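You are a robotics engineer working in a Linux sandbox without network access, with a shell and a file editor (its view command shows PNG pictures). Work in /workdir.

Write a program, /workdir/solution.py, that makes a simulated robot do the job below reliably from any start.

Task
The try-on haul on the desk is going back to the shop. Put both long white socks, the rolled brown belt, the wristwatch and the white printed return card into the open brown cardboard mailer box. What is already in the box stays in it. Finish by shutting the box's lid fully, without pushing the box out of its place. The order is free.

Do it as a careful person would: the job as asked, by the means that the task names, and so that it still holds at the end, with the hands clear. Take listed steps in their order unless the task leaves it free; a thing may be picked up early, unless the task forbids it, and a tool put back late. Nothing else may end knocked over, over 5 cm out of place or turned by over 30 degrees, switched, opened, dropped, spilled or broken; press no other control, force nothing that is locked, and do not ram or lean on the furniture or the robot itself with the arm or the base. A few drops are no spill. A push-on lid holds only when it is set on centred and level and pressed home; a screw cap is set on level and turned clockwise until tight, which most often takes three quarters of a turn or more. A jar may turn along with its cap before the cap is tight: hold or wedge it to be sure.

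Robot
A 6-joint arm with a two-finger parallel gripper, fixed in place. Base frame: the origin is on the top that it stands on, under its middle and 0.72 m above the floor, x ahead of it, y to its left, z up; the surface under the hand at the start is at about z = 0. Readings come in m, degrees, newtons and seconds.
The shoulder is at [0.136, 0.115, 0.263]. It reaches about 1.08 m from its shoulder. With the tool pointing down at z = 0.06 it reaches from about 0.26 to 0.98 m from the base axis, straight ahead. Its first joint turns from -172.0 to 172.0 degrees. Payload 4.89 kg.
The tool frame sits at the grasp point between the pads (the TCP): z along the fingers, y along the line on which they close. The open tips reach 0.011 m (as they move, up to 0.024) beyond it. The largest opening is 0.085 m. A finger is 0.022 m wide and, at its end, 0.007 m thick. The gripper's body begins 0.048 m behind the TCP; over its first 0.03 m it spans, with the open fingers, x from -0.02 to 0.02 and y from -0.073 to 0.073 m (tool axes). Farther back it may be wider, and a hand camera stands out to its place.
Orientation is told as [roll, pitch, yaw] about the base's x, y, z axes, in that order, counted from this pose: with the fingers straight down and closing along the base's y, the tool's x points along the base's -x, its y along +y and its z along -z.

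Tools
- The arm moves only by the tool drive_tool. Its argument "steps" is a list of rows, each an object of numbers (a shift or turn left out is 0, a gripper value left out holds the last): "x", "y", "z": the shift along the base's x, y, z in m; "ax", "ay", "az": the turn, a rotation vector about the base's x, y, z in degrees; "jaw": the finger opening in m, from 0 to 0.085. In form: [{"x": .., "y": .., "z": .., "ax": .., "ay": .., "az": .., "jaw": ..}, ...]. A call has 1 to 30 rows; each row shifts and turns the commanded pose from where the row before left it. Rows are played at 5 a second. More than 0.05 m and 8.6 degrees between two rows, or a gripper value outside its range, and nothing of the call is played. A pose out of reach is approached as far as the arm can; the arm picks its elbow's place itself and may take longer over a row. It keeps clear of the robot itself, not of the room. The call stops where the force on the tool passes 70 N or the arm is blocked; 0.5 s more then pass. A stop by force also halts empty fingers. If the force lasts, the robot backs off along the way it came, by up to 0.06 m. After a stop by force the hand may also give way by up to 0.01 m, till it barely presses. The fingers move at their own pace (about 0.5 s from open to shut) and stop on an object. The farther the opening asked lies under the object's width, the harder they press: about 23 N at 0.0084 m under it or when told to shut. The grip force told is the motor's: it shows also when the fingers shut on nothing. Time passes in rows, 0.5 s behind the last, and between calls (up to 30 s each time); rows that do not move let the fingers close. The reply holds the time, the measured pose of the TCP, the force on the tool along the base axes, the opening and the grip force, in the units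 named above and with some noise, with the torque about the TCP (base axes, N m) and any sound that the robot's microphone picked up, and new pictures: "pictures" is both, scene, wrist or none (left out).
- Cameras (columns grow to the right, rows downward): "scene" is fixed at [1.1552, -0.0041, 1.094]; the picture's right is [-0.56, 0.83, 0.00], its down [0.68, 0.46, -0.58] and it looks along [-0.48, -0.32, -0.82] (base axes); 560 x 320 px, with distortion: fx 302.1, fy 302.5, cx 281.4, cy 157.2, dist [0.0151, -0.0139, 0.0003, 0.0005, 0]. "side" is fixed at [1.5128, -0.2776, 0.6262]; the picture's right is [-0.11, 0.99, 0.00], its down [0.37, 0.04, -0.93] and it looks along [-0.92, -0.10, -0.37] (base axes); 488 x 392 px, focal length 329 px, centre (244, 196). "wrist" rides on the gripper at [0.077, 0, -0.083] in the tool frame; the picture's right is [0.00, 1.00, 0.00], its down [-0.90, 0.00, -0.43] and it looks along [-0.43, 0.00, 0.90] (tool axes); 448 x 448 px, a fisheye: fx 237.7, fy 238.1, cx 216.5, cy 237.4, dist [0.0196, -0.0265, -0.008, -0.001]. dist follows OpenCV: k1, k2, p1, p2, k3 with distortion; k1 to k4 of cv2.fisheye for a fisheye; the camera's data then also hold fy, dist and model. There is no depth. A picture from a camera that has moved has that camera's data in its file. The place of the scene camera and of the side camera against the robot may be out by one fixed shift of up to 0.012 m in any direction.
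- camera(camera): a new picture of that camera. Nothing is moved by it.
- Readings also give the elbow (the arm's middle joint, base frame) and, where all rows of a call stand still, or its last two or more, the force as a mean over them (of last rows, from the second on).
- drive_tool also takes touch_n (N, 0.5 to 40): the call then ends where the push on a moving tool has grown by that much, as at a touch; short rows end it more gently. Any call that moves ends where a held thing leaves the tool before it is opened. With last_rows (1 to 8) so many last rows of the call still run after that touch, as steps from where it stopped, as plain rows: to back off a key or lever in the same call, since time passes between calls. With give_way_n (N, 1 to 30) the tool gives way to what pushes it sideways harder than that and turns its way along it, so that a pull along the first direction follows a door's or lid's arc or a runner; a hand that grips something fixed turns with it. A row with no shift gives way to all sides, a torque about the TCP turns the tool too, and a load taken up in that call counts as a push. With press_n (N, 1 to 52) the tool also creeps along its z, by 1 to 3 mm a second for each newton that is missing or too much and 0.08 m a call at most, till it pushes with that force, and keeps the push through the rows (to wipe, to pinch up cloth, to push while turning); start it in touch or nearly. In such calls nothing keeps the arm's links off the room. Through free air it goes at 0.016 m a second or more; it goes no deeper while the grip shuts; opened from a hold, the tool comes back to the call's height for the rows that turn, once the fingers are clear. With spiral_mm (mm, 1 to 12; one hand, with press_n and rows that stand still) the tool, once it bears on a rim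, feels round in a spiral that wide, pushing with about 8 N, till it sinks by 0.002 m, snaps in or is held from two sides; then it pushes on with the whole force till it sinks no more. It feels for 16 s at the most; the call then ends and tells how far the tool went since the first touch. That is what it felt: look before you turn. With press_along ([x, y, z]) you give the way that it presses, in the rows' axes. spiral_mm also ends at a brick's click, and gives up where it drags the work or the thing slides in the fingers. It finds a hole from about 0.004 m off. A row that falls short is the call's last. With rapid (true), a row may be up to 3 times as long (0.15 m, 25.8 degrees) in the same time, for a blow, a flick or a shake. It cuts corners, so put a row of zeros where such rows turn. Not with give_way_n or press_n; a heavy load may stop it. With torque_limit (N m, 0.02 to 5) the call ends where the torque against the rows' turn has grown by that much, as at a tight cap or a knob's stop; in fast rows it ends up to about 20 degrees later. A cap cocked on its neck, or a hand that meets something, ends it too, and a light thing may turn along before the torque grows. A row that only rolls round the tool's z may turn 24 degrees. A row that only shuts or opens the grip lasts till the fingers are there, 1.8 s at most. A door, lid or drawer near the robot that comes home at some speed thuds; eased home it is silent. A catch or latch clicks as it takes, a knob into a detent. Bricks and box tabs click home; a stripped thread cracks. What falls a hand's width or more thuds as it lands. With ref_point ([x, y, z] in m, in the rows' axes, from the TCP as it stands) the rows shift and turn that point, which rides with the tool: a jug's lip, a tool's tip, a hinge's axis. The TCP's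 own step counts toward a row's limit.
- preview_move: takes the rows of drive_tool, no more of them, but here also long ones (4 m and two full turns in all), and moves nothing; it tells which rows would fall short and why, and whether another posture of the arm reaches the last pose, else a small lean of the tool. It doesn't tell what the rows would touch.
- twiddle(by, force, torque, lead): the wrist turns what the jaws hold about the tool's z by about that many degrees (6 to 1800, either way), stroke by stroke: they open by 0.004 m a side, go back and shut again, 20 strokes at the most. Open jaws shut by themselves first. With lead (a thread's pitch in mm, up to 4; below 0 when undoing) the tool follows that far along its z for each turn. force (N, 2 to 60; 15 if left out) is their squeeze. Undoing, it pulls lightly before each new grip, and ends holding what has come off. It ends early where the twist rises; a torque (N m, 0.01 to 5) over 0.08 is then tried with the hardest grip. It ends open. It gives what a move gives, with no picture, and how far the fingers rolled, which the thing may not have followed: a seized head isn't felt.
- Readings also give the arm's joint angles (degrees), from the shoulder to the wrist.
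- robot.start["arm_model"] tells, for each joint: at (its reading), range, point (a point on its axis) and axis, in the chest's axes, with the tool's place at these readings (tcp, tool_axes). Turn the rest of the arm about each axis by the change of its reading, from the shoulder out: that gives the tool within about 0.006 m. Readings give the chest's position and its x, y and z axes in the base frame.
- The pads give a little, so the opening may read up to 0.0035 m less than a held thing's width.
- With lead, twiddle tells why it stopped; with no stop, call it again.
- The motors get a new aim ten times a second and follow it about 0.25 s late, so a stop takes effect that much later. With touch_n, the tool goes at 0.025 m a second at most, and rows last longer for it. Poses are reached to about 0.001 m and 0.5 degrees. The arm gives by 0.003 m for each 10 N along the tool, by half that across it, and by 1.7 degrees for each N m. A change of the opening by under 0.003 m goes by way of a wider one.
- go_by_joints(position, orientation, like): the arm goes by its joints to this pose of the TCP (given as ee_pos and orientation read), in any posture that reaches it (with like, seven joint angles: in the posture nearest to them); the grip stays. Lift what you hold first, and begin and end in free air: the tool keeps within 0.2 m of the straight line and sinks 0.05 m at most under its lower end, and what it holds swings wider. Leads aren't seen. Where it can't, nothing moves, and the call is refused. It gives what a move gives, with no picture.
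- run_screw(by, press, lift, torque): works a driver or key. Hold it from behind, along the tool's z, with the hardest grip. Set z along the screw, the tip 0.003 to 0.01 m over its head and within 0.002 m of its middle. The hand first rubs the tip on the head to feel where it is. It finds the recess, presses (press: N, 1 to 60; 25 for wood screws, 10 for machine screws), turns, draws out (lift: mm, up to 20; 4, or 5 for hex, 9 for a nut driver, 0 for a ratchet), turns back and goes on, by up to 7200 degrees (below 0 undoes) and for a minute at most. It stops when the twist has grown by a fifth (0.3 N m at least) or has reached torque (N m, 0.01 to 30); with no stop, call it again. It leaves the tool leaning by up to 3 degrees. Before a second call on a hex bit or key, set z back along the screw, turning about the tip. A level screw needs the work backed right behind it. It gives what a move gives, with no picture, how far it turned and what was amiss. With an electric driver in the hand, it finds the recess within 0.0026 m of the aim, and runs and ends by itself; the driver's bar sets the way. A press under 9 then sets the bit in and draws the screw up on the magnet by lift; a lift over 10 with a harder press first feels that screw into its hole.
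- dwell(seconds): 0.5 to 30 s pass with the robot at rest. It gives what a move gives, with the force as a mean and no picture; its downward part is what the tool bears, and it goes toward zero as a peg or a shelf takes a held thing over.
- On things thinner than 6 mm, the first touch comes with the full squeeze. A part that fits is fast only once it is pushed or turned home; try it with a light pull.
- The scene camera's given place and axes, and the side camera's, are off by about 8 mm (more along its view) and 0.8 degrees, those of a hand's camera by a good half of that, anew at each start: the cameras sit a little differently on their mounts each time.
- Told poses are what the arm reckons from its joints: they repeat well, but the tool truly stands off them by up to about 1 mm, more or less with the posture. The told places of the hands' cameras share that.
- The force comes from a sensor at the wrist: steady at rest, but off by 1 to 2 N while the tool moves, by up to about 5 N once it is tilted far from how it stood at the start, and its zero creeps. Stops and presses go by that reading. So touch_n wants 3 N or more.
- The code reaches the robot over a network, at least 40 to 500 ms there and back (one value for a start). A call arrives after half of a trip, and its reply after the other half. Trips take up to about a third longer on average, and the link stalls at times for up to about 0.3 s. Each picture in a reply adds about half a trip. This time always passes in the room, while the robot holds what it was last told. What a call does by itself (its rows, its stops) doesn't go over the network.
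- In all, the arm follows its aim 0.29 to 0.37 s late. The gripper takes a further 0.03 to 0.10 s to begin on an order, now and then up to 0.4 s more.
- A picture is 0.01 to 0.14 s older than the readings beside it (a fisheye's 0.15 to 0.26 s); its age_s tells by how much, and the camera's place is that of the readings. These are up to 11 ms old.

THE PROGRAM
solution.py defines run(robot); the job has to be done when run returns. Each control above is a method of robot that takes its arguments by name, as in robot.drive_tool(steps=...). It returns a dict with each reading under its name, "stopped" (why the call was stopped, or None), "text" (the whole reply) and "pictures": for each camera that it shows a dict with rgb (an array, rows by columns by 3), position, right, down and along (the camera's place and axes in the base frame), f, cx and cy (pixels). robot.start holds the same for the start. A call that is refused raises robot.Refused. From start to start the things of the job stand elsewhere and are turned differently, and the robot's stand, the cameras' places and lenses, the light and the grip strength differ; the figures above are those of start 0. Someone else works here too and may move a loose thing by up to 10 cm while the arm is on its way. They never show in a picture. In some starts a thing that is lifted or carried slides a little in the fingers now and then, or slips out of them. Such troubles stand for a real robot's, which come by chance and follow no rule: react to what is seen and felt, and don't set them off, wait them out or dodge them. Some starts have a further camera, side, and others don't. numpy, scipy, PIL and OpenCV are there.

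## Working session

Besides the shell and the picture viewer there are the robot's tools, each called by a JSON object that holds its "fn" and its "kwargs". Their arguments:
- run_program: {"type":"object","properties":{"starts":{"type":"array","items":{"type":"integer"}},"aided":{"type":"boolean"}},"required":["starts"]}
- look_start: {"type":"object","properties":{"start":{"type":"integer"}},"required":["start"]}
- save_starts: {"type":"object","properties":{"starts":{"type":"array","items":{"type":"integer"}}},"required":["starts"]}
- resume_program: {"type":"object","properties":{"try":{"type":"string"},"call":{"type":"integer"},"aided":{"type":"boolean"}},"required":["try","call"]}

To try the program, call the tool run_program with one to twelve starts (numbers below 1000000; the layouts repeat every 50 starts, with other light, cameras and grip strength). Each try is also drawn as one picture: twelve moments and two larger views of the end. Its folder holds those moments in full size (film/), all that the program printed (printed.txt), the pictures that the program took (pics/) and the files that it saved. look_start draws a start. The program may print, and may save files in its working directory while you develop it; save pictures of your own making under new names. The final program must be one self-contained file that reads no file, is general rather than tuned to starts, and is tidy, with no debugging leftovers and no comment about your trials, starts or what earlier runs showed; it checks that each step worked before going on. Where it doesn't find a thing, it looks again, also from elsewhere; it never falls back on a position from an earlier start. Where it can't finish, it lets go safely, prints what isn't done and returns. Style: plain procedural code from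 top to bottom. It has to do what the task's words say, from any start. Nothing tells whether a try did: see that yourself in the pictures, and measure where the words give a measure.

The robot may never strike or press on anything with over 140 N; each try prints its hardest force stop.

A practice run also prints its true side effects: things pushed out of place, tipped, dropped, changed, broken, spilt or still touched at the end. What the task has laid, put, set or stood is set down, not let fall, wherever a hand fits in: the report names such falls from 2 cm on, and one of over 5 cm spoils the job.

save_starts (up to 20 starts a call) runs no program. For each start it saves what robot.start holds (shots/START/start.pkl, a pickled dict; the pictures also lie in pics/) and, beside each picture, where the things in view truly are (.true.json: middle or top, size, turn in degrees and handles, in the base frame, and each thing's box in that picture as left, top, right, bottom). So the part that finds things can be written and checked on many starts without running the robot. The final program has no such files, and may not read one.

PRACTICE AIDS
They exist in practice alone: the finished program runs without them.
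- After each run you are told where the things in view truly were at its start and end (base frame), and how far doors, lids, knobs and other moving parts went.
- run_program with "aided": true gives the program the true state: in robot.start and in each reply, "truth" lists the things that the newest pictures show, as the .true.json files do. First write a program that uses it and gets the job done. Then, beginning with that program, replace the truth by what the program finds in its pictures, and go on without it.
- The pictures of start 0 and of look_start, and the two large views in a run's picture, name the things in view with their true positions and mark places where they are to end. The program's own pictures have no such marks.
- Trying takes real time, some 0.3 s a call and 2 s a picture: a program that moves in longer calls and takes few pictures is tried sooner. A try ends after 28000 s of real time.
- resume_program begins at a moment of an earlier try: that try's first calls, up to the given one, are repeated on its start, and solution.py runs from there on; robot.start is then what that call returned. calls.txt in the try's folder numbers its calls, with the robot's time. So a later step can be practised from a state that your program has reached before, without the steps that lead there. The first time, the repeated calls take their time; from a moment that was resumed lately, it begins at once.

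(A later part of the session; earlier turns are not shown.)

```bash
cd /workdir; cat src/b_cam.py; cat src/c_find.py
```

```text
# ---------------------------------------------------------------- cameras

def project(camera, points):
    """Pixels of points given in the base frame."""
    d = np.asarray(points, float) - camera['position']
    x, y, z = d @ camera['right'], d @ camera['down'], d @ camera['along']
    k = camera.get('dist')
    if camera.get('model') == 'fisheye':
        r = np.hypot(x, y) + 1e-12
        angle = np.arctan2(r, z)
        a2 = np.minimum(angle, 1.25) ** 2
        scale = angle * (1 + a2 * (k[0] + a2 * (k[1] + a2 * (k[2] + a2 * k[3])))) / r
    else:
        scale = 1 / np.maximum(z, 0.02)
        if k is not None:
            r2 = np.minimum((x * x + y * y) * scale ** 2, 2.0)
            scale = scale * (1 + r2 * (k[0] + r2 * (k[1] + r2 * k[4])))
    return np.stack([camera['f'] * x * scale + camera['cx'],
                     camera.get('fy', camera['f']) * y * scale + camera['cy']], -1)


def fill_hull(image, camera, points, value=1):
    pixels = np.clip(project(camera, points), -2000, 2000)
    cv2.fillConvexPoly(image, cv2.convexHull(np.int32(pixels * 8)), value, shift=3)


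def outline(corners):
    """Points along the sides of a polygon, as a fisheye shows them bent."""
    corners = np.array(corners, float)
    return np.vstack([corners + (np.roll(corners, -1, axis=0) - corners) * k / 6 for k in range(6)])


def box_silhouette(camera, box, grow=0.0):
    x, y = BOX_X + grow, BOX_Y + grow
    body = np.vstack([outline([(-x, -y, z), (x, -y, z), (x, y, z), (-x, y, z)]) for z in (0, BOX_H + grow)])
    lid = np.vstack([outline([(-x, near, z), (x, near, z), (x, LID_LENGTH + grow, z), (-x, LID_LENGTH + grow, z)])
                     for near, z in ((0, grow), (0.04, -LID_FLAP - grow))])
    mask = np.zeros(camera['rgb'].shape[:2], np.uint8)
    for part in (body, HINGE + lid @ lid_axes(box['lid']).T):
        fill_hull(mask, camera, box['centre'] + part @ box_axes(box).T)
    return mask


def robot_silhouette(camera):
    """The pixels of the hand camera that show the gripper or the arm."""
    mask = np.zeros(camera['rgb'].shape[:2], np.uint8)
    h, e = state['width'] / 2, tip_reach(state['width'])
    slices = [(0.014, h - 0.004, h + 0.011, e + 0.004), (0.016, h - 0.004, h + 0.02, e - 0.03),
              (0.022, h - 0.006, h + 0.036, e - 0.038), (0.022, 0.0, 0.075, -0.085)]
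    for side in (1, -1):
        for pair in zip(slices, slices[1:]):
            corners = [(x * s, y * side, z) for x, inner, outer, z in pair for s in (1, -1) for y in (inner, outer)]
            fill_hull(mask, camera, state['p'] + np.array(corners) @ state['R'].T)
    palm = [(x, y, z) for x, z in ((0.02, -0.05), (-0.02, -0.05), (0.04, -0.1)) for y in (-0.04, 0, 0.04)]
    fill_hull(mask, camera, state['p'] + np.array(palm) @ state['R'].T)
    points = arm_pose(state['joints'])[2]
    upper_elbow = points[3] + points[1] - points[0]
    for a, b in ((at_height(points[0], 0.1), points[0]), (points[0], points[1]), (points[1], upper_elbow)):
        for point in np.linspace(a, b, 8):
            size = camera['f'] * 0.11 / max(np.linalg.norm(point - camera['position']), 0.1)
            cv2.circle(mask, tuple(int(v) for v in project(camera, point)), int(size), 1, -1)
    return mask


def colour_gains(rgb):
    """Gains that take a camera's colour cast out, judged by the grey and white things in its picture."""
    pixels = cv2.blur(rgb, (5, 5)).reshape(-1, 3).astype(np.float32)
    pixels = pixels[(pixels.min(1) > 20) & (pixels.max(1) < 245)]
    gains = np.ones(3, np.float32)
    for spread in (0.35, 0.2, 0.12):
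        balanced = pixels * gains
        grey = np.ptp(balanced, axis=1) < spread * balanced.max(1)
        if grey.sum() > 200:
            mean = (pixels[grey] * pixels[grey, 1:2]).mean(0)
            gains = mean[1] / mean
    return gains


def prepare(picture, name):
    """Add balanced colours, scaled so that white is near 1, and the mask of the pixels that show the room."""
    camera = {key: np.array(value) if isinstance(value, list) else value for key, value in picture.items()}
    rgb = np.ascontiguousarray(camera['rgb'])
    if name not in state['gains']:
        state['gains'][name] = colour_gains(rgb)
    colour = rgb.astype(np.float32) * state['gains'][name]
    seen = np.ones(rgb.shape[:2], bool)
    if name == 'wrist':
        v, u = np.indices(seen.shape)
        seen = (np.hypot(u - camera['cx'], v - camera['cy']) < 0.99 * camera['f']) & (robot_silhouette(camera) == 0)
    r, g, b = cv2.split(cv2.blur(colour, (3, 3)))
    wood = seen & (r > 1.6 * g) & (r > 15)
    if wood.mean() > 0.05:
        state['white'][name] = float(np.clip(7.0 * np.percentile((r - g)[wood], 70), 120, 260))
    camera['colour'] = colour / state['white'].get(name, 220.0)
    camera['seen'] = seen
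    return camera


def look(name='wrist'):
    if name == 'wrist':
        play([{}])
    return prepare(state['robot'].camera(camera=name)['pictures'][name], name)


def is_desk(colour):
    """The red-brown wood, also where a lamp glares on it or a shadow lies on it."""
    r, g, b = cv2.split(cv2.GaussianBlur(colour, (0, 0), 1.2))
    return (r - g > np.minimum(0.055, 0.3 * r + 0.008)) & (g - b < 0.4 * (r - b) + 0.008) & (g < 0.6)


def is_cardboard(colour):
    r, g, b = cv2.split(cv2.GaussianBlur(colour, (0, 0), 0.8))
    return (r > 0.14) & (r - b > 0.25 * r) & (r - b < 0.8 * r) & (g - b > 0.42 * (r - b)) & (g < 0.93 * r)


def top_view(camera, centre, half, z, pitch, inside=False):
    """The picture laid flat on the level plane at z. It holds what lies outside the box, or else inside it."""
    steps = np.arange(-round(half / pitch), round(half / pitch) + 1) * pitch
    x, y = np.meshgrid(centre[0] + steps, centre[1] + steps)
    points = np.stack([x, y, np.full_like(x, z)], -1)
    pixels = project(camera, points).astype(np.float32)
    if inside:
        seen = camera['seen']
        within = (np.abs(in_box_frame(points)[..., :2]) < (BOX_X, BOX_Y)).all(-1)
    else:
        seen = camera['seen'] & (box_silhouette(camera, state['box'], 0.004) == 0)
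        within = True
    colour = cv2.remap(camera['colour'], pixels[..., 0], pixels[..., 1], cv2.INTER_LINEAR)
    seen = (cv2.remap(np.uint8(seen), pixels[..., 0], pixels[..., 1], cv2.INTER_NEAREST) > 0) & within
    return {'colour': colour, 'seen': seen, 'points': points, 'pitch': pitch}


def place_of(view, cells):
    """Base-frame points of (column, row) cells of a top view."""
    cells = np.asarray(cells, float)
    return view['points'][0, 0] + np.concatenate([cells, np.zeros_like(cells[..., :1])], -1) * view['pitch']


def sample(view, image, points, outside=0):
    """Values of an image of a top view at base-frame points."""
    cells = np.int32(np.round((np.asarray(points)[..., :2] - view['points'][0, 0, :2]) / view['pitch']))
    within = ((cells >= 0) & (cells < image.shape[0])).all(-1)
    cells = np.clip(cells, 0, image.shape[0] - 1)
    return np.where(within, image[cells[..., 1], cells[..., 0]], outside)


# ---------------------------------------------------------------- finding the box

def box_evidence(camera):
    """Per pixel: how much it speaks for lying within the box's outline."""
    cardboard = is_cardboard(camera['colour'])
    return np.where(cardboard, 1.0, np.where(is_desk(camera['colour']), -1.0, -0.4)).astype(np.float32) * camera['seen']


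def fit_box(cameras, box, size, least, fit_lid=False):
    """Shift and turn the box's outline, in ever smaller steps, until it covers the cardboard best."""
    evidence = [box_evidence(camera) for camera in cameras]
    totals = [max((image > 0).sum(), 500) for image in evidence]

    def cover(candidate):
        return np.mean([image[box_silhouette(camera, candidate) > 0].sum() / total
                        for camera, image, total in zip(cameras, evidence, totals)])

    best = cover(box)
    while size >= least:
        changes = [{'centre': box['centre'] + size * heading(a)} for a in range(0, 360, 60)]
        changes += [{'front': box['front'] + s * 250 * size} for s in (1, -1)]
        changes += [{'lid': max(box['lid'] + s * 250 * size, 0)} for s in (1, -1) if fit_lid]
        score, k = max((cover({**box, **change}), k) for k, change in enumerate(changes))
        if score > best:
            best, box = score, {**box, **changes[k]}
        else:
            size /= 2
    return best, box


def guess_box(cameras):
    """The pose of the open box from pictures taken from afar, and how well it fits them."""
    steps = np.arange(-1.2, 1.2, 0.04)
    points = np.stack(np.meshgrid(steps, steps, [0.12]), -1).reshape(-1, 3)
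    votes = np.zeros(len(points))
    for camera in cameras:
        cardboard = cv2.blur(np.float32(is_cardboard(camera['colour']) & camera['seen']), (61, 61))
        pixels = project(camera, points).astype(np.float32)
        votes += cv2.remap(cardboard, pixels[:, :1], pixels[:, 1:], cv2.INTER_LINEAR).ravel()
    middle = at_height(points[np.argmax(votes)], 0)
    fits = [fit_box(cameras, {'centre': middle + 0.1 * heading(a), 'front': a, 'lid': 110.0}, 0.06, 0.03)
            for a in range(0, 360, 45)]
    return fit_box(cameras, max(fits, key=lambda fit: fit[0])[1], 0.02, 0.004, fit_lid=True)


# ---------------------------------------------------------------- finding the things

def ring_mean(view, image, inner, outer):
    """Round each cell, the mean of the image over a ring, and the part of the ring that is seen."""
    n = int(outer / view['pitch']) + 1
    distance = np.hypot(*np.mgrid[-n:n + 1, -n:n + 1]) * view['pitch']
    kernel = np.float32((distance >= inner) & (distance <= outer))
    kernel /= kernel.sum()
    seen = np.float32(view['seen'])
    part = cv2.filter2D(seen, -1, kernel, borderType=cv2.BORDER_CONSTANT)
    return cv2.filter2D(np.float32(image) * seen, -1, kernel, borderType=cv2.BORDER_CONSTANT) / np.maximum(part, 0.05), part


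def sector_means(view, image, centre, inner, outer, count=12):
    """The image's mean in each sector of a ring; nan where the sector is hidden."""
    directions = np.array([heading(a) for a in (np.arange(count * 4) - 1.5) * 90 / count])
    points = centre + np.linspace(inner, outer, 8)[None, :, None] * directions[:, None]
    values = sample(view, image, points).reshape(count, -1)
    seen = sample(view, view['seen'], points, False).reshape(count, -1)
    return np.where(seen.mean(1) > 0.4, (values * seen).sum(1) / np.maximum(seen.sum(1), 1), np.nan)


def peaks(view, response, least, count=6):
    response = response.copy()
    for _ in range(count):
        _, top, _, cell = cv2.minMaxLoc(response)
        if top < least:
            return
        yield place_of(view, cell)
        cv2.circle(response, cell, int(0.04 / view['pitch']), -1, -1)


def whiteness(view):
    return view['colour'].min(-1)


def find_belts(camera, centre, half, floor=0.0, inside=False):
    """Rolled belts: rings of light brown coils round an empty core."""
    view = top_view(camera, centre, half, floor + BELT_H, 0.001 if half < 0.2 else 0.002, inside)
    r, g, b = cv2.split(view['colour'])
    fine = cv2.GaussianBlur(g, (0, 0), 0.0005 / view['pitch'])
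    stripes = np.abs(fine - cv2.GaussianBlur(g, (0, 0), 0.002 / view['pitch']))
    smooth = cv2.GaussianBlur(view['colour'], (0, 0), 0.002 / view['pitch'])
    warm = (smooth[..., 0] - smooth[..., 2] > 0.22 * smooth[..., 0]) & (smooth[..., 1] < 0.62)
    leather = warm * (2 * np.minimum(stripes, 0.06) + (0 if inside else np.clip((g - b) - 0.25 * (r - b), -0.03, 0.05)))
    coils, part = ring_mean(view, leather, BELT_IN + 0.002, BELT_OUT - 0.002)
    around = ring_mean(view, leather, BELT_OUT + 0.003, BELT_OUT + 0.012)[0]
    core = ring_mean(view, leather, 0, BELT_IN - 0.003)[0]
    found = []
    for p in peaks(view, np.float32((coils - 0.6 * around - 0.4 * core) * (part > 0.55)), 0.008):
        sectors = sector_means(view, leather, p, BELT_IN + 0.002, BELT_OUT - 0.002)
        score = np.nanpercentile(sectors, 15) - np.nanmedian(sector_means(view, leather, p, BELT_OUT + 0.006, 0.06))
        if score > 0.012:
            outside = sector_means(view, np.abs(g - np.median(g)) + 3 * stripes, p, BELT_OUT + 0.008, 0.07, 24)
            found.append({'p': at_height(p, floor), 'score': score,
                          'axis': heading(15 * np.argmax(np.nan_to_num(outside)))})
    return sorted(found, key=lambda thing: -thing['score'])


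def find_watches(camera, centre, half, floor=0.0, inside=False):
    """Watches: a white dial with darker surroundings and a black strap on two sides."""
    view = top_view(camera, centre, half, floor + WATCH_H, 0.001 if half < 0.2 else 0.002, inside)
    white = np.minimum(whiteness(view), 0.8)
    dial, part = ring_mean(view, white, 0, DIAL - 0.001)
    around = ring_mean(view, white, DIAL + 0.003, DIAL + 0.01)[0]
    found = []
    for p in peaks(view, np.float32((dial - around) * (part > 0.7)), 0.15):
        face = sector_means(view, white, p, 0.006, DIAL - 0.005, 6)
        rim = sector_means(view, white, p, DIAL + 0.007, DIAL + 0.013)
        score = np.nanmin(face) - np.nanpercentile(rim, 70)
        smooth = cv2.GaussianBlur(view['colour'], (0, 0), 1.0)
        black = (smooth.max(-1) < 0.4) & (np.ptp(smooth, axis=-1) < 0.3 * smooth.max(-1) + 0.01)
        strap = np.array([(a, c, -0.005) for a in np.r_[-0.04:-0.022:7j, 0.022:0.04:7j] for c in np.linspace(-0.009, 0.009, 7)])
        strap = p + np.array([strap @ turn(UP, a).T for a in range(0, 180, 3)])
        strap = camera['position'] + (strap - camera['position']) * (
            (p[2] - camera['position'][2]) / (strap[..., 2:] - camera['position'][2]))
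        cover = (sample(view, black & view['seen'], strap) + 0.4 * ~sample(view, view['seen'], strap, False)).mean(1)
        weights = np.maximum(cover - 0.8 * cover.max(), 0)
        angle = np.degrees(np.angle(weights @ np.exp(2j * np.radians(np.arange(0, 180, 3))))) / 2
        if score > 0.2 and cover.max() > 0.15:
            found.append({'p': at_height(p, floor), 'score': score + 0.3 * cover.max(), 'axis': heading(angle)})
    return sorted(found, key=lambda thing: -thing['score'])


def blobs(mask, least):
    count, labels, stats, _ = cv2.connectedComponentsWithStats(np.uint8(mask))
    return [labels == k for k in range(1, count) if stats[k, cv2.CC_STAT_AREA] >= least]


def disc(view, size):
    n = 2 * int(round(size / view['pitch'])) + 1
    return cv2.getStructuringElement(cv2.MORPH_ELLIPSE, (n, n))


def filled(mask):
    contours = cv2.findContours(np.uint8(mask), cv2.RETR_EXTERNAL, cv2.CHAIN_APPROX_SIMPLE)[0]
    return cv2.drawContours(np.zeros(mask.shape, np.uint8), contours, -1, 1, -1)


def pale(view, least):
    """White or light grey, as neither the wood under a lamp's glare nor the cardboard is."""
    r, g, b = cv2.split(cv2.GaussianBlur(view['colour'], (0, 0), 0.8))
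    return view['seen'] & (np.minimum(g, b) > least) & (np.abs(r - b) < 0.25 * r) & ((r - g < 0.035) | (g > 0.55))


def find_cards(camera, centre, half, floor=0.0, inside=False):
    """Cards: a white oblong, with a dark printed band along one side where it lies face up."""
    view = top_view(camera, centre, half, floor, 0.001 if half < 0.2 else 0.002, inside)
    white = cv2.morphologyEx(np.uint8(pale(view, 0.4)), cv2.MORPH_CLOSE, disc(view, 0.001))
    white = cv2.morphologyEx(filled(white), cv2.MORPH_OPEN, np.ones((3, 3), np.uint8))
    found = []
    for blob in blobs(cv2.morphologyEx(white, cv2.MORPH_OPEN, disc(view, 0.008)), 0.004 / view['pitch'] ** 2):
        cell, size, angle = cv2.minAreaRect(cv2.findNonZero(np.uint8(blob)))
        length, width = max(size) * view['pitch'], min(size) * view['pitch']
        axis = heading(angle if size[0] > size[1] else angle + 90)
        across, middle = np.cross(UP, axis), place_of(view, cell)
        if abs(length - CARD_L) > 0.016 or not 0.048 < width < 0.088 or blob.sum() < 0.87 * size[0] * size[1]:
            continue
        score = 1 - 20 * abs(length - CARD_L)
        if width < CARD_W - 0.008:
            along = np.linspace(-0.055, 0.055, 40)[:, None, None] * axis
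            beside = (width / 2 + np.linspace(0.003, CARD_BAND - 0.003, 6))[:, None] * across
            grey = np.abs(view['colour'][..., 0] - view['colour'][..., 2]) < 0.05 + 0.1 * view['colour'][..., 0]
            lettered = [sample(view, grey, middle + along + side * beside).mean()
                        + 3 * sample(view, whiteness(view), middle + along + side * beside).std() for side in (1, -1)]
            if max(lettered) < 0.5:
                continue
            middle = middle + across * (CARD_W - width) / 2 * (1 if lettered[0] > lettered[1] else -1)
            score += 0.5
        found.append({'p': middle, 'axis': axis, 'score': score})
    return sorted(found, key=lambda thing: -thing['score'])


def spine(view, blob):
    """The middle line of a long blob, end to end, and the distance along it."""
    depth = cv2.distanceTransform(np.uint8(blob), cv2.DIST_L2, 5)
    cells = np.argwhere(blob[::2, ::2])[:, ::-1] * 2
    graph = cKDTree(cells).sparse_distance_matrix(cKDTree(cells), 4.6, output_type='coo_matrix')
    start = np.argmax(np.nan_to_num(dijkstra(graph, indices=len(cells) // 2), posinf=0))
    end = np.argmax(np.nan_to_num(dijkstra(graph, indices=start), posinf=0))
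    room = depth[cells[:, 1], cells[:, 0]] + 1
    graph.data = graph.data / (room[graph.row] + room[graph.col]) ** 2
    before = dijkstra(graph, indices=start, return_predecessors=True)[1]
    path = [end]
    while before[path[-1]] >= 0:
        path.append(before[path[-1]])
    line = place_of(view, cells[path])
    return line, np.r_[0, np.cumsum(np.linalg.norm(np.diff(line, axis=0), axis=1))]


def find_socks(camera, centre, half, floor=0.0, inside=False):
    """Socks: large white blobs with grey toes and heels. Each is given by the middle of its length."""
    view = top_view(camera, centre, half, floor + SOCK_H, 0.003, inside)
    white = cv2.morphologyEx(np.uint8(pale(view, 0.55)), cv2.MORPH_OPEN, disc(view, 0.009))
    cloth = filled(pale(view, 0.33) & (cv2.dilate(white, disc(view, 0.06)) > 0))
    found = []
    for neck in (0.012, 0.021, 0.03):
        found = []
        for blob in blobs(cv2.morphologyEx(cloth, cv2.MORPH_OPEN, disc(view, neck)), 0.0095 / view['pitch'] ** 2):
            area = blob.sum() * view['pitch'] ** 2
            line, distance = spine(view, blob)
            before, p, after = (line[np.argmin(np.abs(distance - distance[-1] / 2 - d))] for d in (-0.035, 0, 0.035))
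            cut = (cv2.dilate(np.uint8(blob), disc(view, 0.009)) > 0) & ~view['seen']
            if (white[blob] > 0).mean() > 0.4 and radius(p) > 0.2 and radius(after - before) > 0:
                found.append({'p': at_height(p, floor), 'axis': unit(after - before), 'area': area, 'line': line,
                              'length': distance[-1], 'whole': not cut.any(), 'score': min(area / SOCK_AREA, 1)})
        if all(sock['area'] < 1.25 * SOCK_AREA for sock in found):
            break
    return sorted(found, key=lambda thing: -thing['score'])


FINDERS = {'belt': find_belts, 'watch': find_watches, 'card': find_cards, 'sock': find_socks}


def desk_edge(camera, centre, half):
    """The straight edge of the desk that shows most in the picture: a point on it and the outward direction."""
    view = top_view(camera, centre, half, 0.0, 0.002)
    desk = cv2.medianBlur(np.uint8(is_desk(view['colour'])), 5) > 0
    clear = cv2.erode(np.uint8(view['seen']), disc(view, 0.006)) > 0
    border = desk & clear & (cv2.erode(np.uint8(desk), np.ones((3, 3), np.uint8)) == 0)
    points = view['points'][border]
    lines = cv2.HoughLines(np.uint8(border) * 255, 2, np.pi / 360, int(0.1 / view['pitch']))
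    for distance, angle in ([] if lines is None else lines[:60, 0]):
        normal = heading(np.degrees(angle))
        point = place_of(view, normal[:2] * distance)
        for band in (0.008, 0.004):
            on_line = points[np.abs((points - point) @ normal) < band]
            point = on_line.mean(0)
            normal = np.r_[np.linalg.svd(on_line[:, :2] - point[:2], full_matrices=False)[2][1], 0]
        normal = normal * np.sign((point - state['box']['centre']) @ normal)
        beyond = view['seen'] & (np.abs((view['points'] - point) @ normal - 0.06) < 0.05)
        if beyond.sum() > 500 and desk[beyond].mean() < 0.12 and abs(point @ normal) < 0.45:
            return {'p': point + 0.001 * normal, 'out': normal}
    return None
```

```bash
cd /workdir; cat dev/load.py dev/pics.py dev/mont.py; cat dev/lib.py; cat dev/m2.py dev/m3.py; cat solution.py | tail -80
```

```text
import sys; sys.path.insert(0,'/workdir/dev')
import glob
for f in sorted(glob.glob('/workdir/src/[a-y]_*.py')): exec(compile(open(f).read(),f,'exec'))
from pics import *
np.set_printoptions(precision=3,suppress=True,linewidth=200)
def setup(i,truebox=True):
    st=startof(i); state.clear()
    state.update(model=st['arm_model'],chest=np.array(st['chest position']),gains={},white={})
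    note(st); T=truths(i); b=T['mailer box'][0]
    state['box']={'centre':np.array(b['centre'])*[1,1,0],'front':wrap(b['yaw']-90),'lid':112.0}
    return st,T
import sys; sys.path.insert(0,'/workdir/dev')
import json, cv2, numpy as np
def loadpic(f):
    f=f[:-4] if f.endswith('.png') else f
    c=json.load(open(f+'.json'))
    c={k:(np.array(v) if isinstance(v,list) else v) for k,v in c.items()}
    c['rgb']=cv2.imread(f+'.png')[:,:,::-1].copy()
    return c
import glob,pickle
def truths(i):
    T={}
    for f in sorted(glob.glob(f'/workdir/shots/{i}/pics/*.true.json')):
        for t in json.load(open(f))['things']: T[(t['name'],tuple(t['centre']))]=t
    d={}
    for (n,c),t in T.items(): d.setdefault(n,[]).append(t)
    return d
def startof(i): return pickle.load(open(f'/workdir/shots/{i}/start.pkl','rb'))
import sys,cv2,numpy as np,os
out=sys.argv[1]; nc=int(sys.argv[2]); sc=float(sys.argv[3]); fs=sys.argv[4:]
ims=[]
for f in fs:
    im=cv2.imread(f)
    im=cv2.resize(im,None,fx=sc,fy=sc,interpolation=cv2.INTER_CUBIC if sc>1 else cv2.INTER_AREA)
    cv2.putText(im,f.replace('runs/','').replace('/pics','')[:-4][-34:],(4,14),0,0.45,(0,255,255),1)
    ims.append(im)
H=max(i.shape[0] for i in ims);W=max(i.shape[1] for i in ims)
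nr=(len(ims)+nc-1)//nc
o=np.zeros((nr*H,nc*W,3),np.uint8)
for k,im in enumerate(ims): o[k//nc*H:k//nc*H+im.shape[0],k%nc*W:k%nc*W+im.shape[1]]=im
cv2.imwrite(out,o)
import numpy as np
import cv2
from scipy.spatial.transform import Rotation as Rot

DOWN = np.diag([-1.0, 1.0, -1.0])
UP = np.array([0.0, 0.0, 1.0])
S = {}

def rot(axis, deg):
    a = np.array(axis, float)
    return Rot.from_rotvec(a / np.linalg.norm(a) * np.radians(deg)).as_matrix()

def tool(yaw, pitch=0.0, roll=0.0):
    return Rot.from_euler('xyz', [roll, pitch, yaw], degrees=True).as_matrix() @ DOWN

def note(r):
    S['r'] = r
    S['p'] = np.array(r['ee_pos'], float)
    S['R'] = Rot.from_euler('xyz', r['orientation'], degrees=True).as_matrix() @ DOWN
    return r

def rows_to(p0, R0, p1, R1, step=0.045, turn=8.0, jaw=None):
    d = np.array(p1, float) - p0
    w = np.degrees(Rot.from_matrix(R1 @ R0.T).as_rotvec())
    n = int(max(1, np.ceil(np.linalg.norm(d) / step), np.ceil(np.linalg.norm(w) / turn)))
    row = dict(zip(('x', 'y', 'z', 'ax', 'ay', 'az'), map(float, np.r_[d, w] / n)))
    if jaw is not None: row['jaw'] = float(jaw)
    return [dict(row) for _ in range(n)]

def drive(rows, **kw):
    pics = kw.pop('pictures', 'none')
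    for i in range(0, len(rows), 30):
        r = note(S['robot'].drive_tool(steps=rows[i:i + 30], pictures=pics if i + 30 >= len(rows) else 'none', **kw))
        if r['stopped']: break
    return r

def go(p=None, R=None, step=0.045, turn=8.0, jaw=None, **kw):
    p = S['p'] if p is None else p
    R = S['R'] if R is None else R
    return drive(rows_to(S['p'], S['R'], p, R, step, turn, jaw), **kw)

def snap(name='wrist'):
    r = S['robot'].camera(camera=name)
    return r['pictures'][name]

def show(tag=''):
    r = S['r']
    print(tag, r['time'], r['ee_pos'], r['orientation'], 'F', r['contact_force'], 'w', r['width'], r['gripper_force'], r['stopped'] or '')

def project(cam, P):
    d = np.asarray(P, float) - np.asarray(cam['position'])
    x, y, z = d @ np.asarray(cam['right']), d @ np.asarray(cam['down']), d @ np.asarray(cam['along'])
    k = cam.get('dist')
    if cam.get('model') == 'fisheye':
        r = np.hypot(x, y) + 1e-12
        t = np.arctan2(r, z)
        t2 = np.minimum(t, 1.25) ** 2
        s = t * (1 + t2 * (k[0] + t2 * (k[1] + t2 * (k[2] + t2 * k[3])))) / r
        a, b = x * s, y * s
    else:
        z = np.maximum(z, 1e-3)
        a, b = x / z, y / z
        if k is not None:
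            r2 = np.minimum(a * a + b * b, 2.5)
            s = 1 + r2 * (k[0] + r2 * (k[1] + r2 * k[4]))
            a, b = a * s + 2 * k[2] * a * b + k[3] * (r2 + 2 * a * a), b * s + k[2] * (r2 + 2 * b * b) + 2 * k[3] * a * b
    return np.stack([cam['f'] * a + cam['cx'], cam.get('fy', cam['f']) * b + cam['cy']], -1)

def rays(cam, uv):
    uv = np.asarray(uv, float)
    a, b = (uv[..., 0] - cam['cx']) / cam['f'], (uv[..., 1] - cam['cy']) / cam.get('fy', cam['f'])
    k = cam.get('dist')
    if cam.get('model') == 'fisheye':
        r = np.hypot(a, b) + 1e-12
        t = r.copy()
        for _ in range(12):
            t2 = np.minimum(t, 1.25) ** 2
            t = r / (1 + t2 * (k[0] + t2 * (k[1] + t2 * (k[2] + t2 * k[3]))))
        x, y, z = a / r * np.sin(t), b / r * np.sin(t), np.cos(t)
    else:
        x, y, z = a, b, np.ones_like(a)
        if k is not None:
            for _ in range(8):
                r2 = x * x + y * y
                s = 1 + r2 * (k[0] + r2 * (k[1] + r2 * k[4]))
                x, y = (a - 2 * k[2] * x * y - k[3] * (r2 + 2 * x * x)) / s, (b - k[2] * (r2 + 2 * y * y) - 2 * k[3] * x * y) / s
    d = x[..., None] * np.asarray(cam['right']) + y[..., None] * np.asarray(cam['down']) + z[..., None] * np.asarray(cam['along'])
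    return d / np.linalg.norm(d, axis=-1, keepdims=True)

def on_plane(cam, uv, z):
    d = rays(cam, uv)
    c = np.asarray(cam['position'], float)
    return c + d * ((z - c[2]) / np.minimum(d[..., 2], -1e-3))[..., None]

def arm_pose(q):
    st = S['start']; m = st['arm_model']
    R, t, axes, points = np.eye(3), np.zeros(3), [], []
    for at, a, p, angle in zip(m['at'], np.array(m['axis']), np.array(m['point']), q):
        axes.append(R @ a); points.append(R @ p + t)
        if a.any():
            Rj = rot(a, angle - at)
            t, R = R @ (p - Rj @ p) + t, R @ Rj
    tcp = R @ np.array(m['tcp']) + t
    J = np.vstack([np.cross(axes, tcp - np.array(points)).T, 0.3 * np.array(axes).T])
    return tcp + st['chest position'], R @ np.array(m['tool_axes']).T, J

def arm_joints(p, R, q=None):
    """Joint angles for a tool pose in the working posture, or None where it is out of easy reach."""
    lim = np.array(S['start']['arm_model']['range'], float)
    if q is None:
        az = np.degrees(np.arctan2(p[1], p[0])) - 12
        yaw = np.degrees(np.arctan2(-R[0, 1], R[1, 1]))
        q = [az, 40, 0, 80, 120, 90, (az - yaw + 180) % 360 - 180]
    q = np.array(q, float)
    for _ in range(40):
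        P, Q, J = arm_pose(q)
        e = np.r_[p - P, 0.3 * Rot.from_matrix(R @ Q.T).as_rotvec()]
        if np.linalg.norm(e) < 3e-4:
            ok = 24 < q[3] < 158 and 14 < q[5] < 166 and abs(q[6]) < 168 and q[4] < 262
            return q if ok else None
        dq = np.degrees(J.T @ np.linalg.solve(J @ J.T + 1e-4 * np.eye(6), e))
        q = np.clip(q + dq * min(1, 20 / np.abs(dq).max()), lim[:, 0], lim[:, 1])
    return None

def leaned(p, yaw, lean):
    return rot([p[1], -p[0], 0], lean) @ tool(yaw)

def least_lean(points, yaw):
    for lean in (0, 5, -5, 10, -10, 15, -15, 20, -20, 25, -25, 30, 35, 40, 45, 50):
        if all(arm_joints(np.array(p, float), leaned(points[0], yaw, lean)) is not None for p in points):
            return lean
    return 0

def tips(w):
    return 0.024 - 0.013 * (w / 0.085) ** 2

def jaw(w, n=1, **kw):
    return drive([{'jaw': float(w)}] * n, **kw)

def truth(name):
    r = S['robot'].camera(camera='scene')
    return [t for t in r['truth'] if t['name'] == name]

def near_yaw(yaw, p, period=180):
    az = np.degrees(np.arctan2(p[1], p[0])) - 12
    return az + (yaw - az + period / 2) % period - period / 2

def run(robot):
    S['robot'] = robot; S['start'] = robot.start
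    note(robot.start)
    T = robot.start['truth']
    get = lambda n: [t for t in T if t['name'] == n]
    b = get('mailer box')[0]; byaw = (b['yaw']) % 360 - 180
    B = rot(UP, byaw); c = np.array(b['centre']) * [1, 1, 0]
    W = lambda *p: c + B @ np.array(p, float)
    # tip calibration
    p = W(-0.38, 0.33, 0.05)
    go(p + [0, 0, 0.15], tool(byaw)); go(p)
    for w in (0.085, 0.065, 0.045, 0.02, 0.0):
        jaw(w)
        go(p * [1, 1, 0] + [0, 0, tips(w) + 0.006])
        r = go(p * [1, 1, 0] + [0, 0, tips(w) - 0.012], step=0.002, touch_n=4); show(f'touch {w}')
        if w == 0.085: print(r['text'])
        r = note(robot.dwell(seconds=0.5)); show('dwell')
        drive([{'z': 0.0}]); show('zero row')
        go(p * [1, 1, 0] + [0, 0, 0.045]); show('up')
    go(p + [0, 0, 0.1])
    # belt
    t = get('rolled belt')[0]; a = np.radians(t['yaw']); d = np.array([np.cos(a), np.sin(a), 0])
    ring = np.array(t['centre']) - d * 0.019
    n = np.array([-d[1], d[0], 0])
    if n @ ring > 0: n = -n
    g = ring + n * 0.032; g[2] = 0.028
    yaw = near_yaw(np.degrees(np.arctan2(n[1], n[0])) + 90, g)
    go(g + [0, 0, 0.1], tool(yaw), jaw=0.05); snap(); go(g, step=0.02); show('at belt'); snap()
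    jaw(0.0, 2); show('belt grip')
    go(g + [0, 0, 0.12], step=0.02); show('belt up'); snap(); print(truth('rolled belt'))
    q = W(-0.05, -0.05, 0.148) + n * 0.032
    go(q); show('over'); snap()
    go(q * [1, 1, 0] + [0, 0, 0.075], step=0.02)
    r = go(q * [1, 1, 0] + [0, 0, 0.025], step=0.005, touch_n=4); show('set'); print(truth('rolled belt'))
    jaw(0.045, 2); go(q + [0, 0, 0.03], step=0.02); show('left'); snap(); print(truth('rolled belt'))
    # watch
    t = get('wristwatch')[0]; g = np.array(t['centre']); g[2] = 0.026
    yaw = near_yaw(t['yaw'], g)
    go(g + [0, 0, 0.15], tool(yaw), jaw=0.07); snap(); go(g, step=0.02); show('at watch'); snap()
    jaw(0.0, 2); show('watch grip')
    go(g + [0, 0, 0.12], step=0.02); show('watch up'); snap(); print(truth('wristwatch'))
    q = W(-0.05, 0.06, 0.148)
    go(q, tool(byaw)); show('over'); snap()
    go(q * [1, 1, 0] + [0, 0, 0.075], step=0.02)
    r = go(q * [1, 1, 0] + [0, 0, 0.025], step=0.005, touch_n=4); show('set'); print(truth('wristwatch'))
    jaw(0.06, 2); go(q + [0, 0, 0.03], step=0.02); show('left'); snap(); print(truth('wristwatch'))
    # socks
    for t, Y in zip(sorted(get('white sock'), key=lambda t: np.linalg.norm(np.array(t['centre']) - c)), (0.06, -0.05)):
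        oc = np.array(t['own_corners']); g = (np.array(t['neck']) + oc[1]) / 2
        d = np.array(t['neck']) - oc[1]
        yaw = near_yaw(np.degrees(np.arctan2(d[1], d[0])) + 90, g)
        g[2] = tips(0.085) + 0.002
        go(g + [0, 0, 0.17], tool(yaw), jaw=0.085); snap(); go(g + [0, 0, 0.03], step=0.03); go(g, step=0.01); show('at sock'); snap()
        ws = np.linspace(0.085, 0, 6)
        drive([{'z': float(tips(b_) - tips(a_)), 'jaw': float(b_)} for a_, b_ in zip(ws, ws[1:])] + [{}]); show('sock grip')
        go(g * [1, 1, 0] + [0, 0, 0.34], step=0.03); show('sock up'); snap(); snap('side'); print(truth('white sock'))
        q = W(0.12, Y, 0.34); q2 = W(0.12, Y, 0.20); q3 = W(0.03, Y, 0.06)
        yaw = near_yaw(byaw, q); lean = least_lean([q, q2], yaw); print('lean', lean)
        go(q, leaned(q, yaw, lean), step=0.03); show('over'); snap('side')
        go(q2, step=0.02); go(q3, leaned(q, yaw, min(lean, 20)), step=0.02); show('low'); snap('side'); print(truth('white sock'))
        jaw(0.06, 2); go(W(-0.05, Y, 0.25), step=0.03); show('left'); snap(); print(truth('white sock'))

def card(tag):
    for c in ('scene', 'side', 'wrist'):
        t = [t for t in S['robot'].camera(camera=c)['truth'] if t['name'] == 'return card']
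        if t:
            print('   card', tag, t[0]['centre'], t[0]['own_corners'], t[0]['top_z'], {k: v for k, v in t[0].items() if k not in ('name', 'centre', 'corners', 'own_corners', 'top_z')})
            return t[0]

def run(robot):
    import pickle
    S['robot'] = robot; S['start'] = robot.start
    r = robot.dwell(seconds=0.5); note(r)
    c = np.array([0.83, -0.4, 0]); W = lambda *p: c + np.array(p, float)
    w = 0.035; z = 0.0228
    g = np.array([0.46 - 0.012, -0.555, z])
    go(W(-0.3, -0.05, 0.25)); go(g + [0, 0, 0.08], tool(3), jaw=w); snap()
    go(g + [0, 0, 0.008], step=0.02); go(g - [0, 0, 0.01], step=0.002, touch_n=3); show('touch')
    drive([{'z': -0.0015}]); show('press')
    z = S['p'][2]
    drive([{'y': 0.02}] * 8); show('slid'); card('a'); snap()
    drive([{'y': 0.015, 'az': 87 / 14}] * 14); show('slid'); card('b'); snap()
    n = 14; drive([{'y': (0.115 - 0.015 - 0.012 - S['p'][1]) / n}] * n); show('slid'); card('c'); snap()
    drive([{'z': 0.004}] * 3 + [{'z': 0.02}] * 4); t = card('d'); snap()
    A = -100; d = rot(UP, A) @ [1, 0, 0]
    R0 = tool(A + 90); R = rot(np.cross(d, UP), 88) @ R0
    oc = np.array(t['own_corners']); end = oc[np.argsort(oc[:, 1])[2:]].mean(0)
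    g = np.array([end[0], 0.115 + 0.024 + 0.018, -0.001])
    go(g - d * 0.08 + [0, 0, 0.12], R0); go(g - d * 0.08 + [0, 0, 0.05], R, jaw=0.04); show('tilted')
    go(g - d * 0.06, step=0.02); snap(); go(g, step=0.01); show('around'); snap(); snap('side')
    drive([{'jaw': x} for x in (0.03, 0.02, 0.012, 0.006, 0.0, 0.0)]); show('pinch'); card('e'); snap()
    go(g + [0, 0.0, 0.05], step=0.01); show('lift'); card('f'); snap(); snap('side')
    go(g + [0, 0.0, 0.25], step=0.03)
    A2 = -25; d2 = rot(UP, A2) @ [1, 0, 0]
    go(np.array([0.55, -0.1, 0.3]), R0, step=0.03, turn=6); card('g'); snap('side')
    R2 = tool(A2 + 90)
    go(W(-0.2, 0.05, 0.3), R2, step=0.03, turn=6)
    R3 = rot(np.cross(d2, UP), 45) @ R2
    go(W(-0.1, -0.04, 0.2), R3, step=0.03, turn=6); show('over'); card('h'); snap(); snap('side')
    return d / np.linalg.norm(d, axis=-1, keepdims=True)

def on_plane(cam, uv, z):
    d = rays(cam, uv)
    c = np.asarray(cam['position'], float)
    return c + d * ((z - c[2]) / np.minimum(d[..., 2], -1e-3))[..., None]

def arm_pose(q):
    st = S['start']; m = st['arm_model']
    R, t, axes, points = np.eye(3), np.zeros(3), [], []
    for at, a, p, angle in zip(m['at'], np.array(m['axis']), np.array(m['point']), q):
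        axes.append(R @ a); points.append(R @ p + t)
        if a.any():
            Rj = rot(a, angle - at)
            t, R = R @ (p - Rj @ p) + t, R @ Rj
    tcp = R @ np.array(m['tcp']) + t
    J = np.vstack([np.cross(axes, tcp - np.array(points)).T, 0.3 * np.array(axes).T])
    return tcp + st['chest position'], R @ np.array(m['tool_axes']).T, J

def arm_joints(p, R, q=None):
    """Joint angles for a tool pose in the working posture, or None where it is out of easy reach."""
    lim = np.array(S['start']['arm_model']['range'], float)
    if q is None:
        az = np.degrees(np.arctan2(p[1], p[0])) - 12
        yaw = np.degrees(np.arctan2(-R[0, 1], R[1, 1]))
        q = [az, 40, 0, 80, 120, 90, (az - yaw + 180) % 360 - 180]
    q = np.array(q, float)
    for _ in range(40):
        P, Q, J = arm_pose(q)
        e = np.r_[p - P, 0.3 * Rot.from_matrix(R @ Q.T).as_rotvec()]
        if np.linalg.norm(e) < 3e-4:
            ok = 24 < q[3] < 158 and 14 < q[5] < 166 and abs(q[6]) < 168 and q[4] < 262
            return q if ok else None
        dq = np.degrees(J.T @ np.linalg.solve(J @ J.T + 1e-4 * np.eye(6), e))
        q = np.clip(q + dq * min(1, 20 / np.abs(dq).max()), lim[:, 0], lim[:, 1])
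    return None

def leaned(p, yaw, lean):
    return rot([p[1], -p[0], 0], lean) @ tool(yaw)

def least_lean(points, yaw):
    for lean in (0, 5, -5, 10, -10, 15, -15, 20, -20, 25, -25, 30, 35, 40, 45, 50):
        if all(arm_joints(np.array(p, float), leaned(points[0], yaw, lean)) is not None for p in points):
            return lean
    return 0

def tips(w):
    return 0.024 - 0.013 * (w / 0.085) ** 2

def jaw(w, n=1, **kw):
    return drive([{'jaw': float(w)}] * n, **kw)

def truth(name):
    r = S['robot'].camera(camera='scene')
    return [t for t in r['truth'] if t['name'] == name]

def near_yaw(yaw, p, period=180):
    az = np.degrees(np.arctan2(p[1], p[0])) - 12
    return az + (yaw - az + period / 2) % period - period / 2

def run(robot):
    S['robot'] = robot; S['start'] = robot.start
    note(robot.start)
    b = [t for t in robot.start['truth'] if t['name'] == 'mailer box'][0]; byaw = (b['yaw']) % 360 - 180
    B = rot(UP, byaw); c = np.array(b['centre']) * [1, 1, 0]
    W = lambda *p: c + B @ np.array(p, float)
    def lid(tag, cam='scene'):
        T = robot.camera(camera=cam)['truth']
        print('  ', tag, [t['now'] for t in T if t['name'] == 'mailer lid'], [(t['centre'], t['yaw']) for t in T if t['name'] == 'mailer box'])
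    R = tool(byaw - 5, -60)
    def at(ang, X=-0.16, rho=0.24, off=0.02):
        a = np.radians(ang)
        return W(X, -0.17 + rho * np.cos(a) - off * np.sin(a), 0.095 + rho * np.sin(a) + off * np.cos(a)) - R[:, 2] * 0.02
    go(W(-0.38, 0, 0.38), tool(byaw), jaw=0.0); go(at(120, -0.27), R); snap(); show('beside')
    go(at(120), step=0.02); show('behind'); snap()
    for ang in (110, 100, 90, 80, 70, 60, 45, 30, 20, 12, 6, 3):
        go(at(ang), step=0.012); drive([{}] * 2); show(f'at {ang}'); lid('')
    r = go(at(-6), step=0.002, touch_n=8); show('press'); print(r['text'][-200:]); lid('')
    go(at(20), step=0.02); lid('up'); snap()
    go(W(-0.35, 0.1, 0.3), tool(byaw)); robot.dwell(seconds=3); snap(); lid('end', 'side')
```

View /workdir/start0/pics/000_wrist.png

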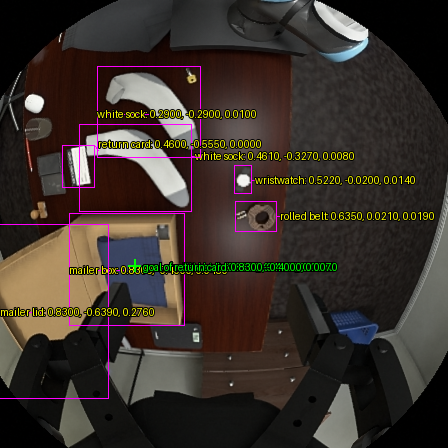

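View /workdir/start0/pics/000_scene.png

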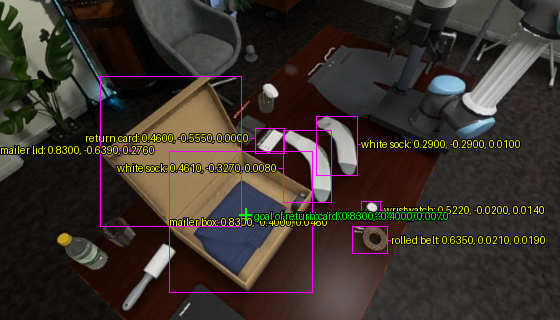

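```bash
cd /workdir; ls runs/003_start0 runs/003_start0/pics runs/004_start0/pics runs/005_start0/pics; head -30 runs/003_start0/calls.txt; cat runs/003_start0/pics/$(ls runs/003_start0/pics | grep json | head -2 | tail -1); nproc; cat dev/t.py
```

```text
runs/003_start0:
calls.txt
film
film.png
pics
printed.txt
solution.py

runs/003_start0/pics:
000_scene.json
000_scene.png
000_side.json
000_side.png
000_wrist.json
000_wrist.png
002_wrist.json
002_wrist.png
004_wrist.json
004_wrist.png
007_wrist.json
007_wrist.png
009_wrist.json
009_wrist.png
011_wrist.json
011_wrist.png
014_wrist.json
014_wrist.png
016_wrist.json
016_wrist.png
018_wrist.json
018_wrist.png
021_wrist.json
021_wrist.png
023_wrist.json
023_wrist.png
026_wrist.json
026_wrist.png
028_wrist.json
028_wrist.png
031_wrist.json
031_wrist.png
033_wrist.json
033_wrist.png

runs/004_start0/pics:
000_scene.json
000_scene.png
000_side.json
000_side.png
000_wrist.json
000_wrist.png
042_wrist.json
042_wrist.png
045_wrist.json
045_wrist.png
048_wrist.json
048_wrist.png
049_scene.json
049_scene.png
051_wrist.json
051_wrist.png
055_scene.json
055_scene.png
059_wrist.json
059_wrist.png
060_scene.json
060_scene.png
062_wrist.json
062_wrist.png
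065_wrist.json
065_wrist.png
068_wrist.json
068_wrist.png
069_scene.json
069_scene.png
071_wrist.json
071_wrist.png
075_scene.json
075_scene.png
078_wrist.json
078_wrist.png
079_scene.json
079_scene.png
081_wrist.json
081_wrist.png
085_wrist.json
085_wrist.png
089_wrist.json
089_wrist.png
090_side.json
090_side.png
091_scene.json
091_scene.png
093_side.json
093_side.png
097_side.json
097_side.png
098_scene.json
098_scene.png
101_wrist.json
101_wrist.png
102_scene.json
102_scene.png
104_wrist.json
104_wrist.png
108_wrist.json
108_wrist.png
111_wrist.json
111_wrist.png
112_side.json
112_side.png
114_scene.json
114_scene.png
116_side.json
116_side.png
120_side.json
120_side.png
121_scene.json
121_scene.png
124_wrist.json
124_wrist.png
125_scene.json
125_scene.png

runs/005_start0/pics:
129_scene.json
129_scene.png
133_wrist.json
133_wrist.png
139_scene.json
139_scene.png
140_wrist.json
140_wrist.png
142_scene.json
142_scene.png
143_wrist.json
143_wrist.png
145_scene.json
145_scene.png
146_wrist.json
146_wrist.png
148_scene.json
148_scene.png
149_wrist.json
149_wrist.png
153_wrist.json
153_wrist.png
156_wrist.json
156_wrist.png
157_side.json
157_side.png
159_scene.json
159_scene.png
160_wrist.json
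160_wrist.png
162_scene.json
162_scene.png
163_wrist.json
163_wrist.png
164_side.json
164_side.png
167_scene.json
167_scene.png
168_side.json
168_side.png
171_scene.json
171_scene.png
172_wrist.json
172_wrist.png
173_side.json
173_side.png
1 1.7 s drive_tool
2 1.8 s camera
3 4.2 s drive_tool
4 4.4 s camera
5 6.0 s drive_tool
6 6.1 s camera
7 7.5 s drive_tool
8 7.6 s camera
9 9.8 s drive_tool
10 9.9 s camera
11 13.0 s drive_tool
12 13.3 s camera
13 14.5 s drive_tool
14 14.6 s camera
15 17.5 s drive_tool
16 17.6 s camera
17 19.8 s drive_tool
18 19.9 s camera
19 22.3 s drive_tool
20 22.4 s camera
21 24.8 s drive_tool
22 24.9 s camera
23 28.1 s drive_tool
24 28.2 s camera
25 30.4 s drive_tool
26 30.6 s camera
27 33.9 s drive_tool
28 34.1 s camera
29 34.2 s preview_move
30 34.4 s preview_move
{"position": [1.5128, -0.2776, 0.6262], "right": [-0.1053, 0.9944, 0.0], "down": [0.3726, 0.0394, -0.9272], "along": [-0.922, -0.0976, -0.3747], "f": 329.2, "cx": 244.0, "cy": 196.0, "age_s": 0.073}2
from load import *
import time
def ringc(t): return np.array(t['centre'])-0.019*heading(t['yaw'])
for i in range(40):
    st,T=setup(i)
    t0=time.time()
    cam=prepare(st['pictures']['wrist'],'wrist'); c=box_point(-0.3,0.2,0)
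    s='%2d'%i
    for kind,tp,ta in (('belt',ringc(T['rolled belt'][0]),T['rolled belt'][0]['yaw']),('watch',T['wristwatch'][0]['centre'],T['wristwatch'][0]['yaw']),('card',T['return card'][0]['centre'],azimuth(np.subtract(*T['return card'][0]['own_corners'][:2])))):
        F=FINDERS[kind](cam,c,0.6)
        s+=' |%s '%kind[0]+' '.join('%.3f:%.0fmm,%.0f'%(f['score'],1000*radius(f['p']-tp),wrap(azimuth(f['axis'])-ta,360 if kind=='belt' else 180)) for f in F)
    s+=' |s '+' '.join('%s a%.3f l%.2f'%(in_box_frame(f['p'])[:2].round(2),f['area'],f['length']) for f in find_socks(cam,c,0.6))
    e=desk_edge(cam,box_point(-0.35,0.45,0),0.35)
    s+=' |e '+('none' if e is None else '%.3f %.1f'%(in_box_frame(e['p'])[1],wrap(azimuth(e['out'])-state['box']['front'])))
    print(s,'%.1fs'%(time.time()-t0))
```

```bash
cd /workdir; python3 dev/mont.py dev/a.png 4 0.85 runs/003_start0/pics/0{02,04,07,09,11,14,16,18,21,23,26,28}_wrist.png; python3 dev/mont.py dev/b.png 4 0.85 runs/004_start0/pics/{042,045,051,059,062,071,078,081,101,104,124}_wrist.png runs/005_start0/pics/133_wrist.png; cat runs/003_start0/solution.py | tail -30
```

```text
def on_plane(cam, uv, z):
    d = rays(cam, uv)
    c = np.asarray(cam['position'], float)
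    return c + d * ((z - c[2]) / np.minimum(d[..., 2], -1e-3))[..., None]

def run(robot):
    S['robot'] = robot
    note(robot.start)
    show('start')
    def view(p, R, tag):
        r = go(p, R); show(tag); r = robot.camera(camera='wrist'); print(r['text'])
    view([0.55, -0.2, 0.45], tool(0), 'over')
    view([0.6, -0.0, 0.2], tool(0), 'belt/watch')
    view([0.68, 0.02, 0.08], tool(0), 'belt')
    view([0.56, -0.02, 0.08], tool(0), 'watch')
    view([0.50, -0.3, 0.2], tool(0), 'socks')
    view([0.50, -0.555, 0.10], tool(0), 'card')
    view([0.50, -0.555, 0.03], tool(0), 'card')
    view([0.50, -0.555, 0.3], tool(0), 'card')
    view([0.45, -0.555, 0.3], tool(0, -50), 'lid side')
    view([0.5, -0.4, 0.35], tool(0, 0), 'box')
    view([0.8, -0.38, 0.25], tool(0, 0), 'box')
    view([0.8, -0.38, 0.25], tool(-90, 0), 'box')
    view([0.8, -0.38, 0.25], tool(-90, -50), 'lid')
    view([0.7, -0.3, 0.3], tool(0, 0), 'back')
    for p, o in (([0.55, 0.13, 0.0], (-90, -90)), ([0.55, 0.13, 0.0], (-90, -60))):
        for rr in (90, -90):
            R = tool(o[0], o[1]) @ rot([0, 0, 1], rr)
            print(p, o, rr, robot.preview_move(steps=rows_to(S['p'], S['R'], p, R, 0.1, 20))['text'])
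```

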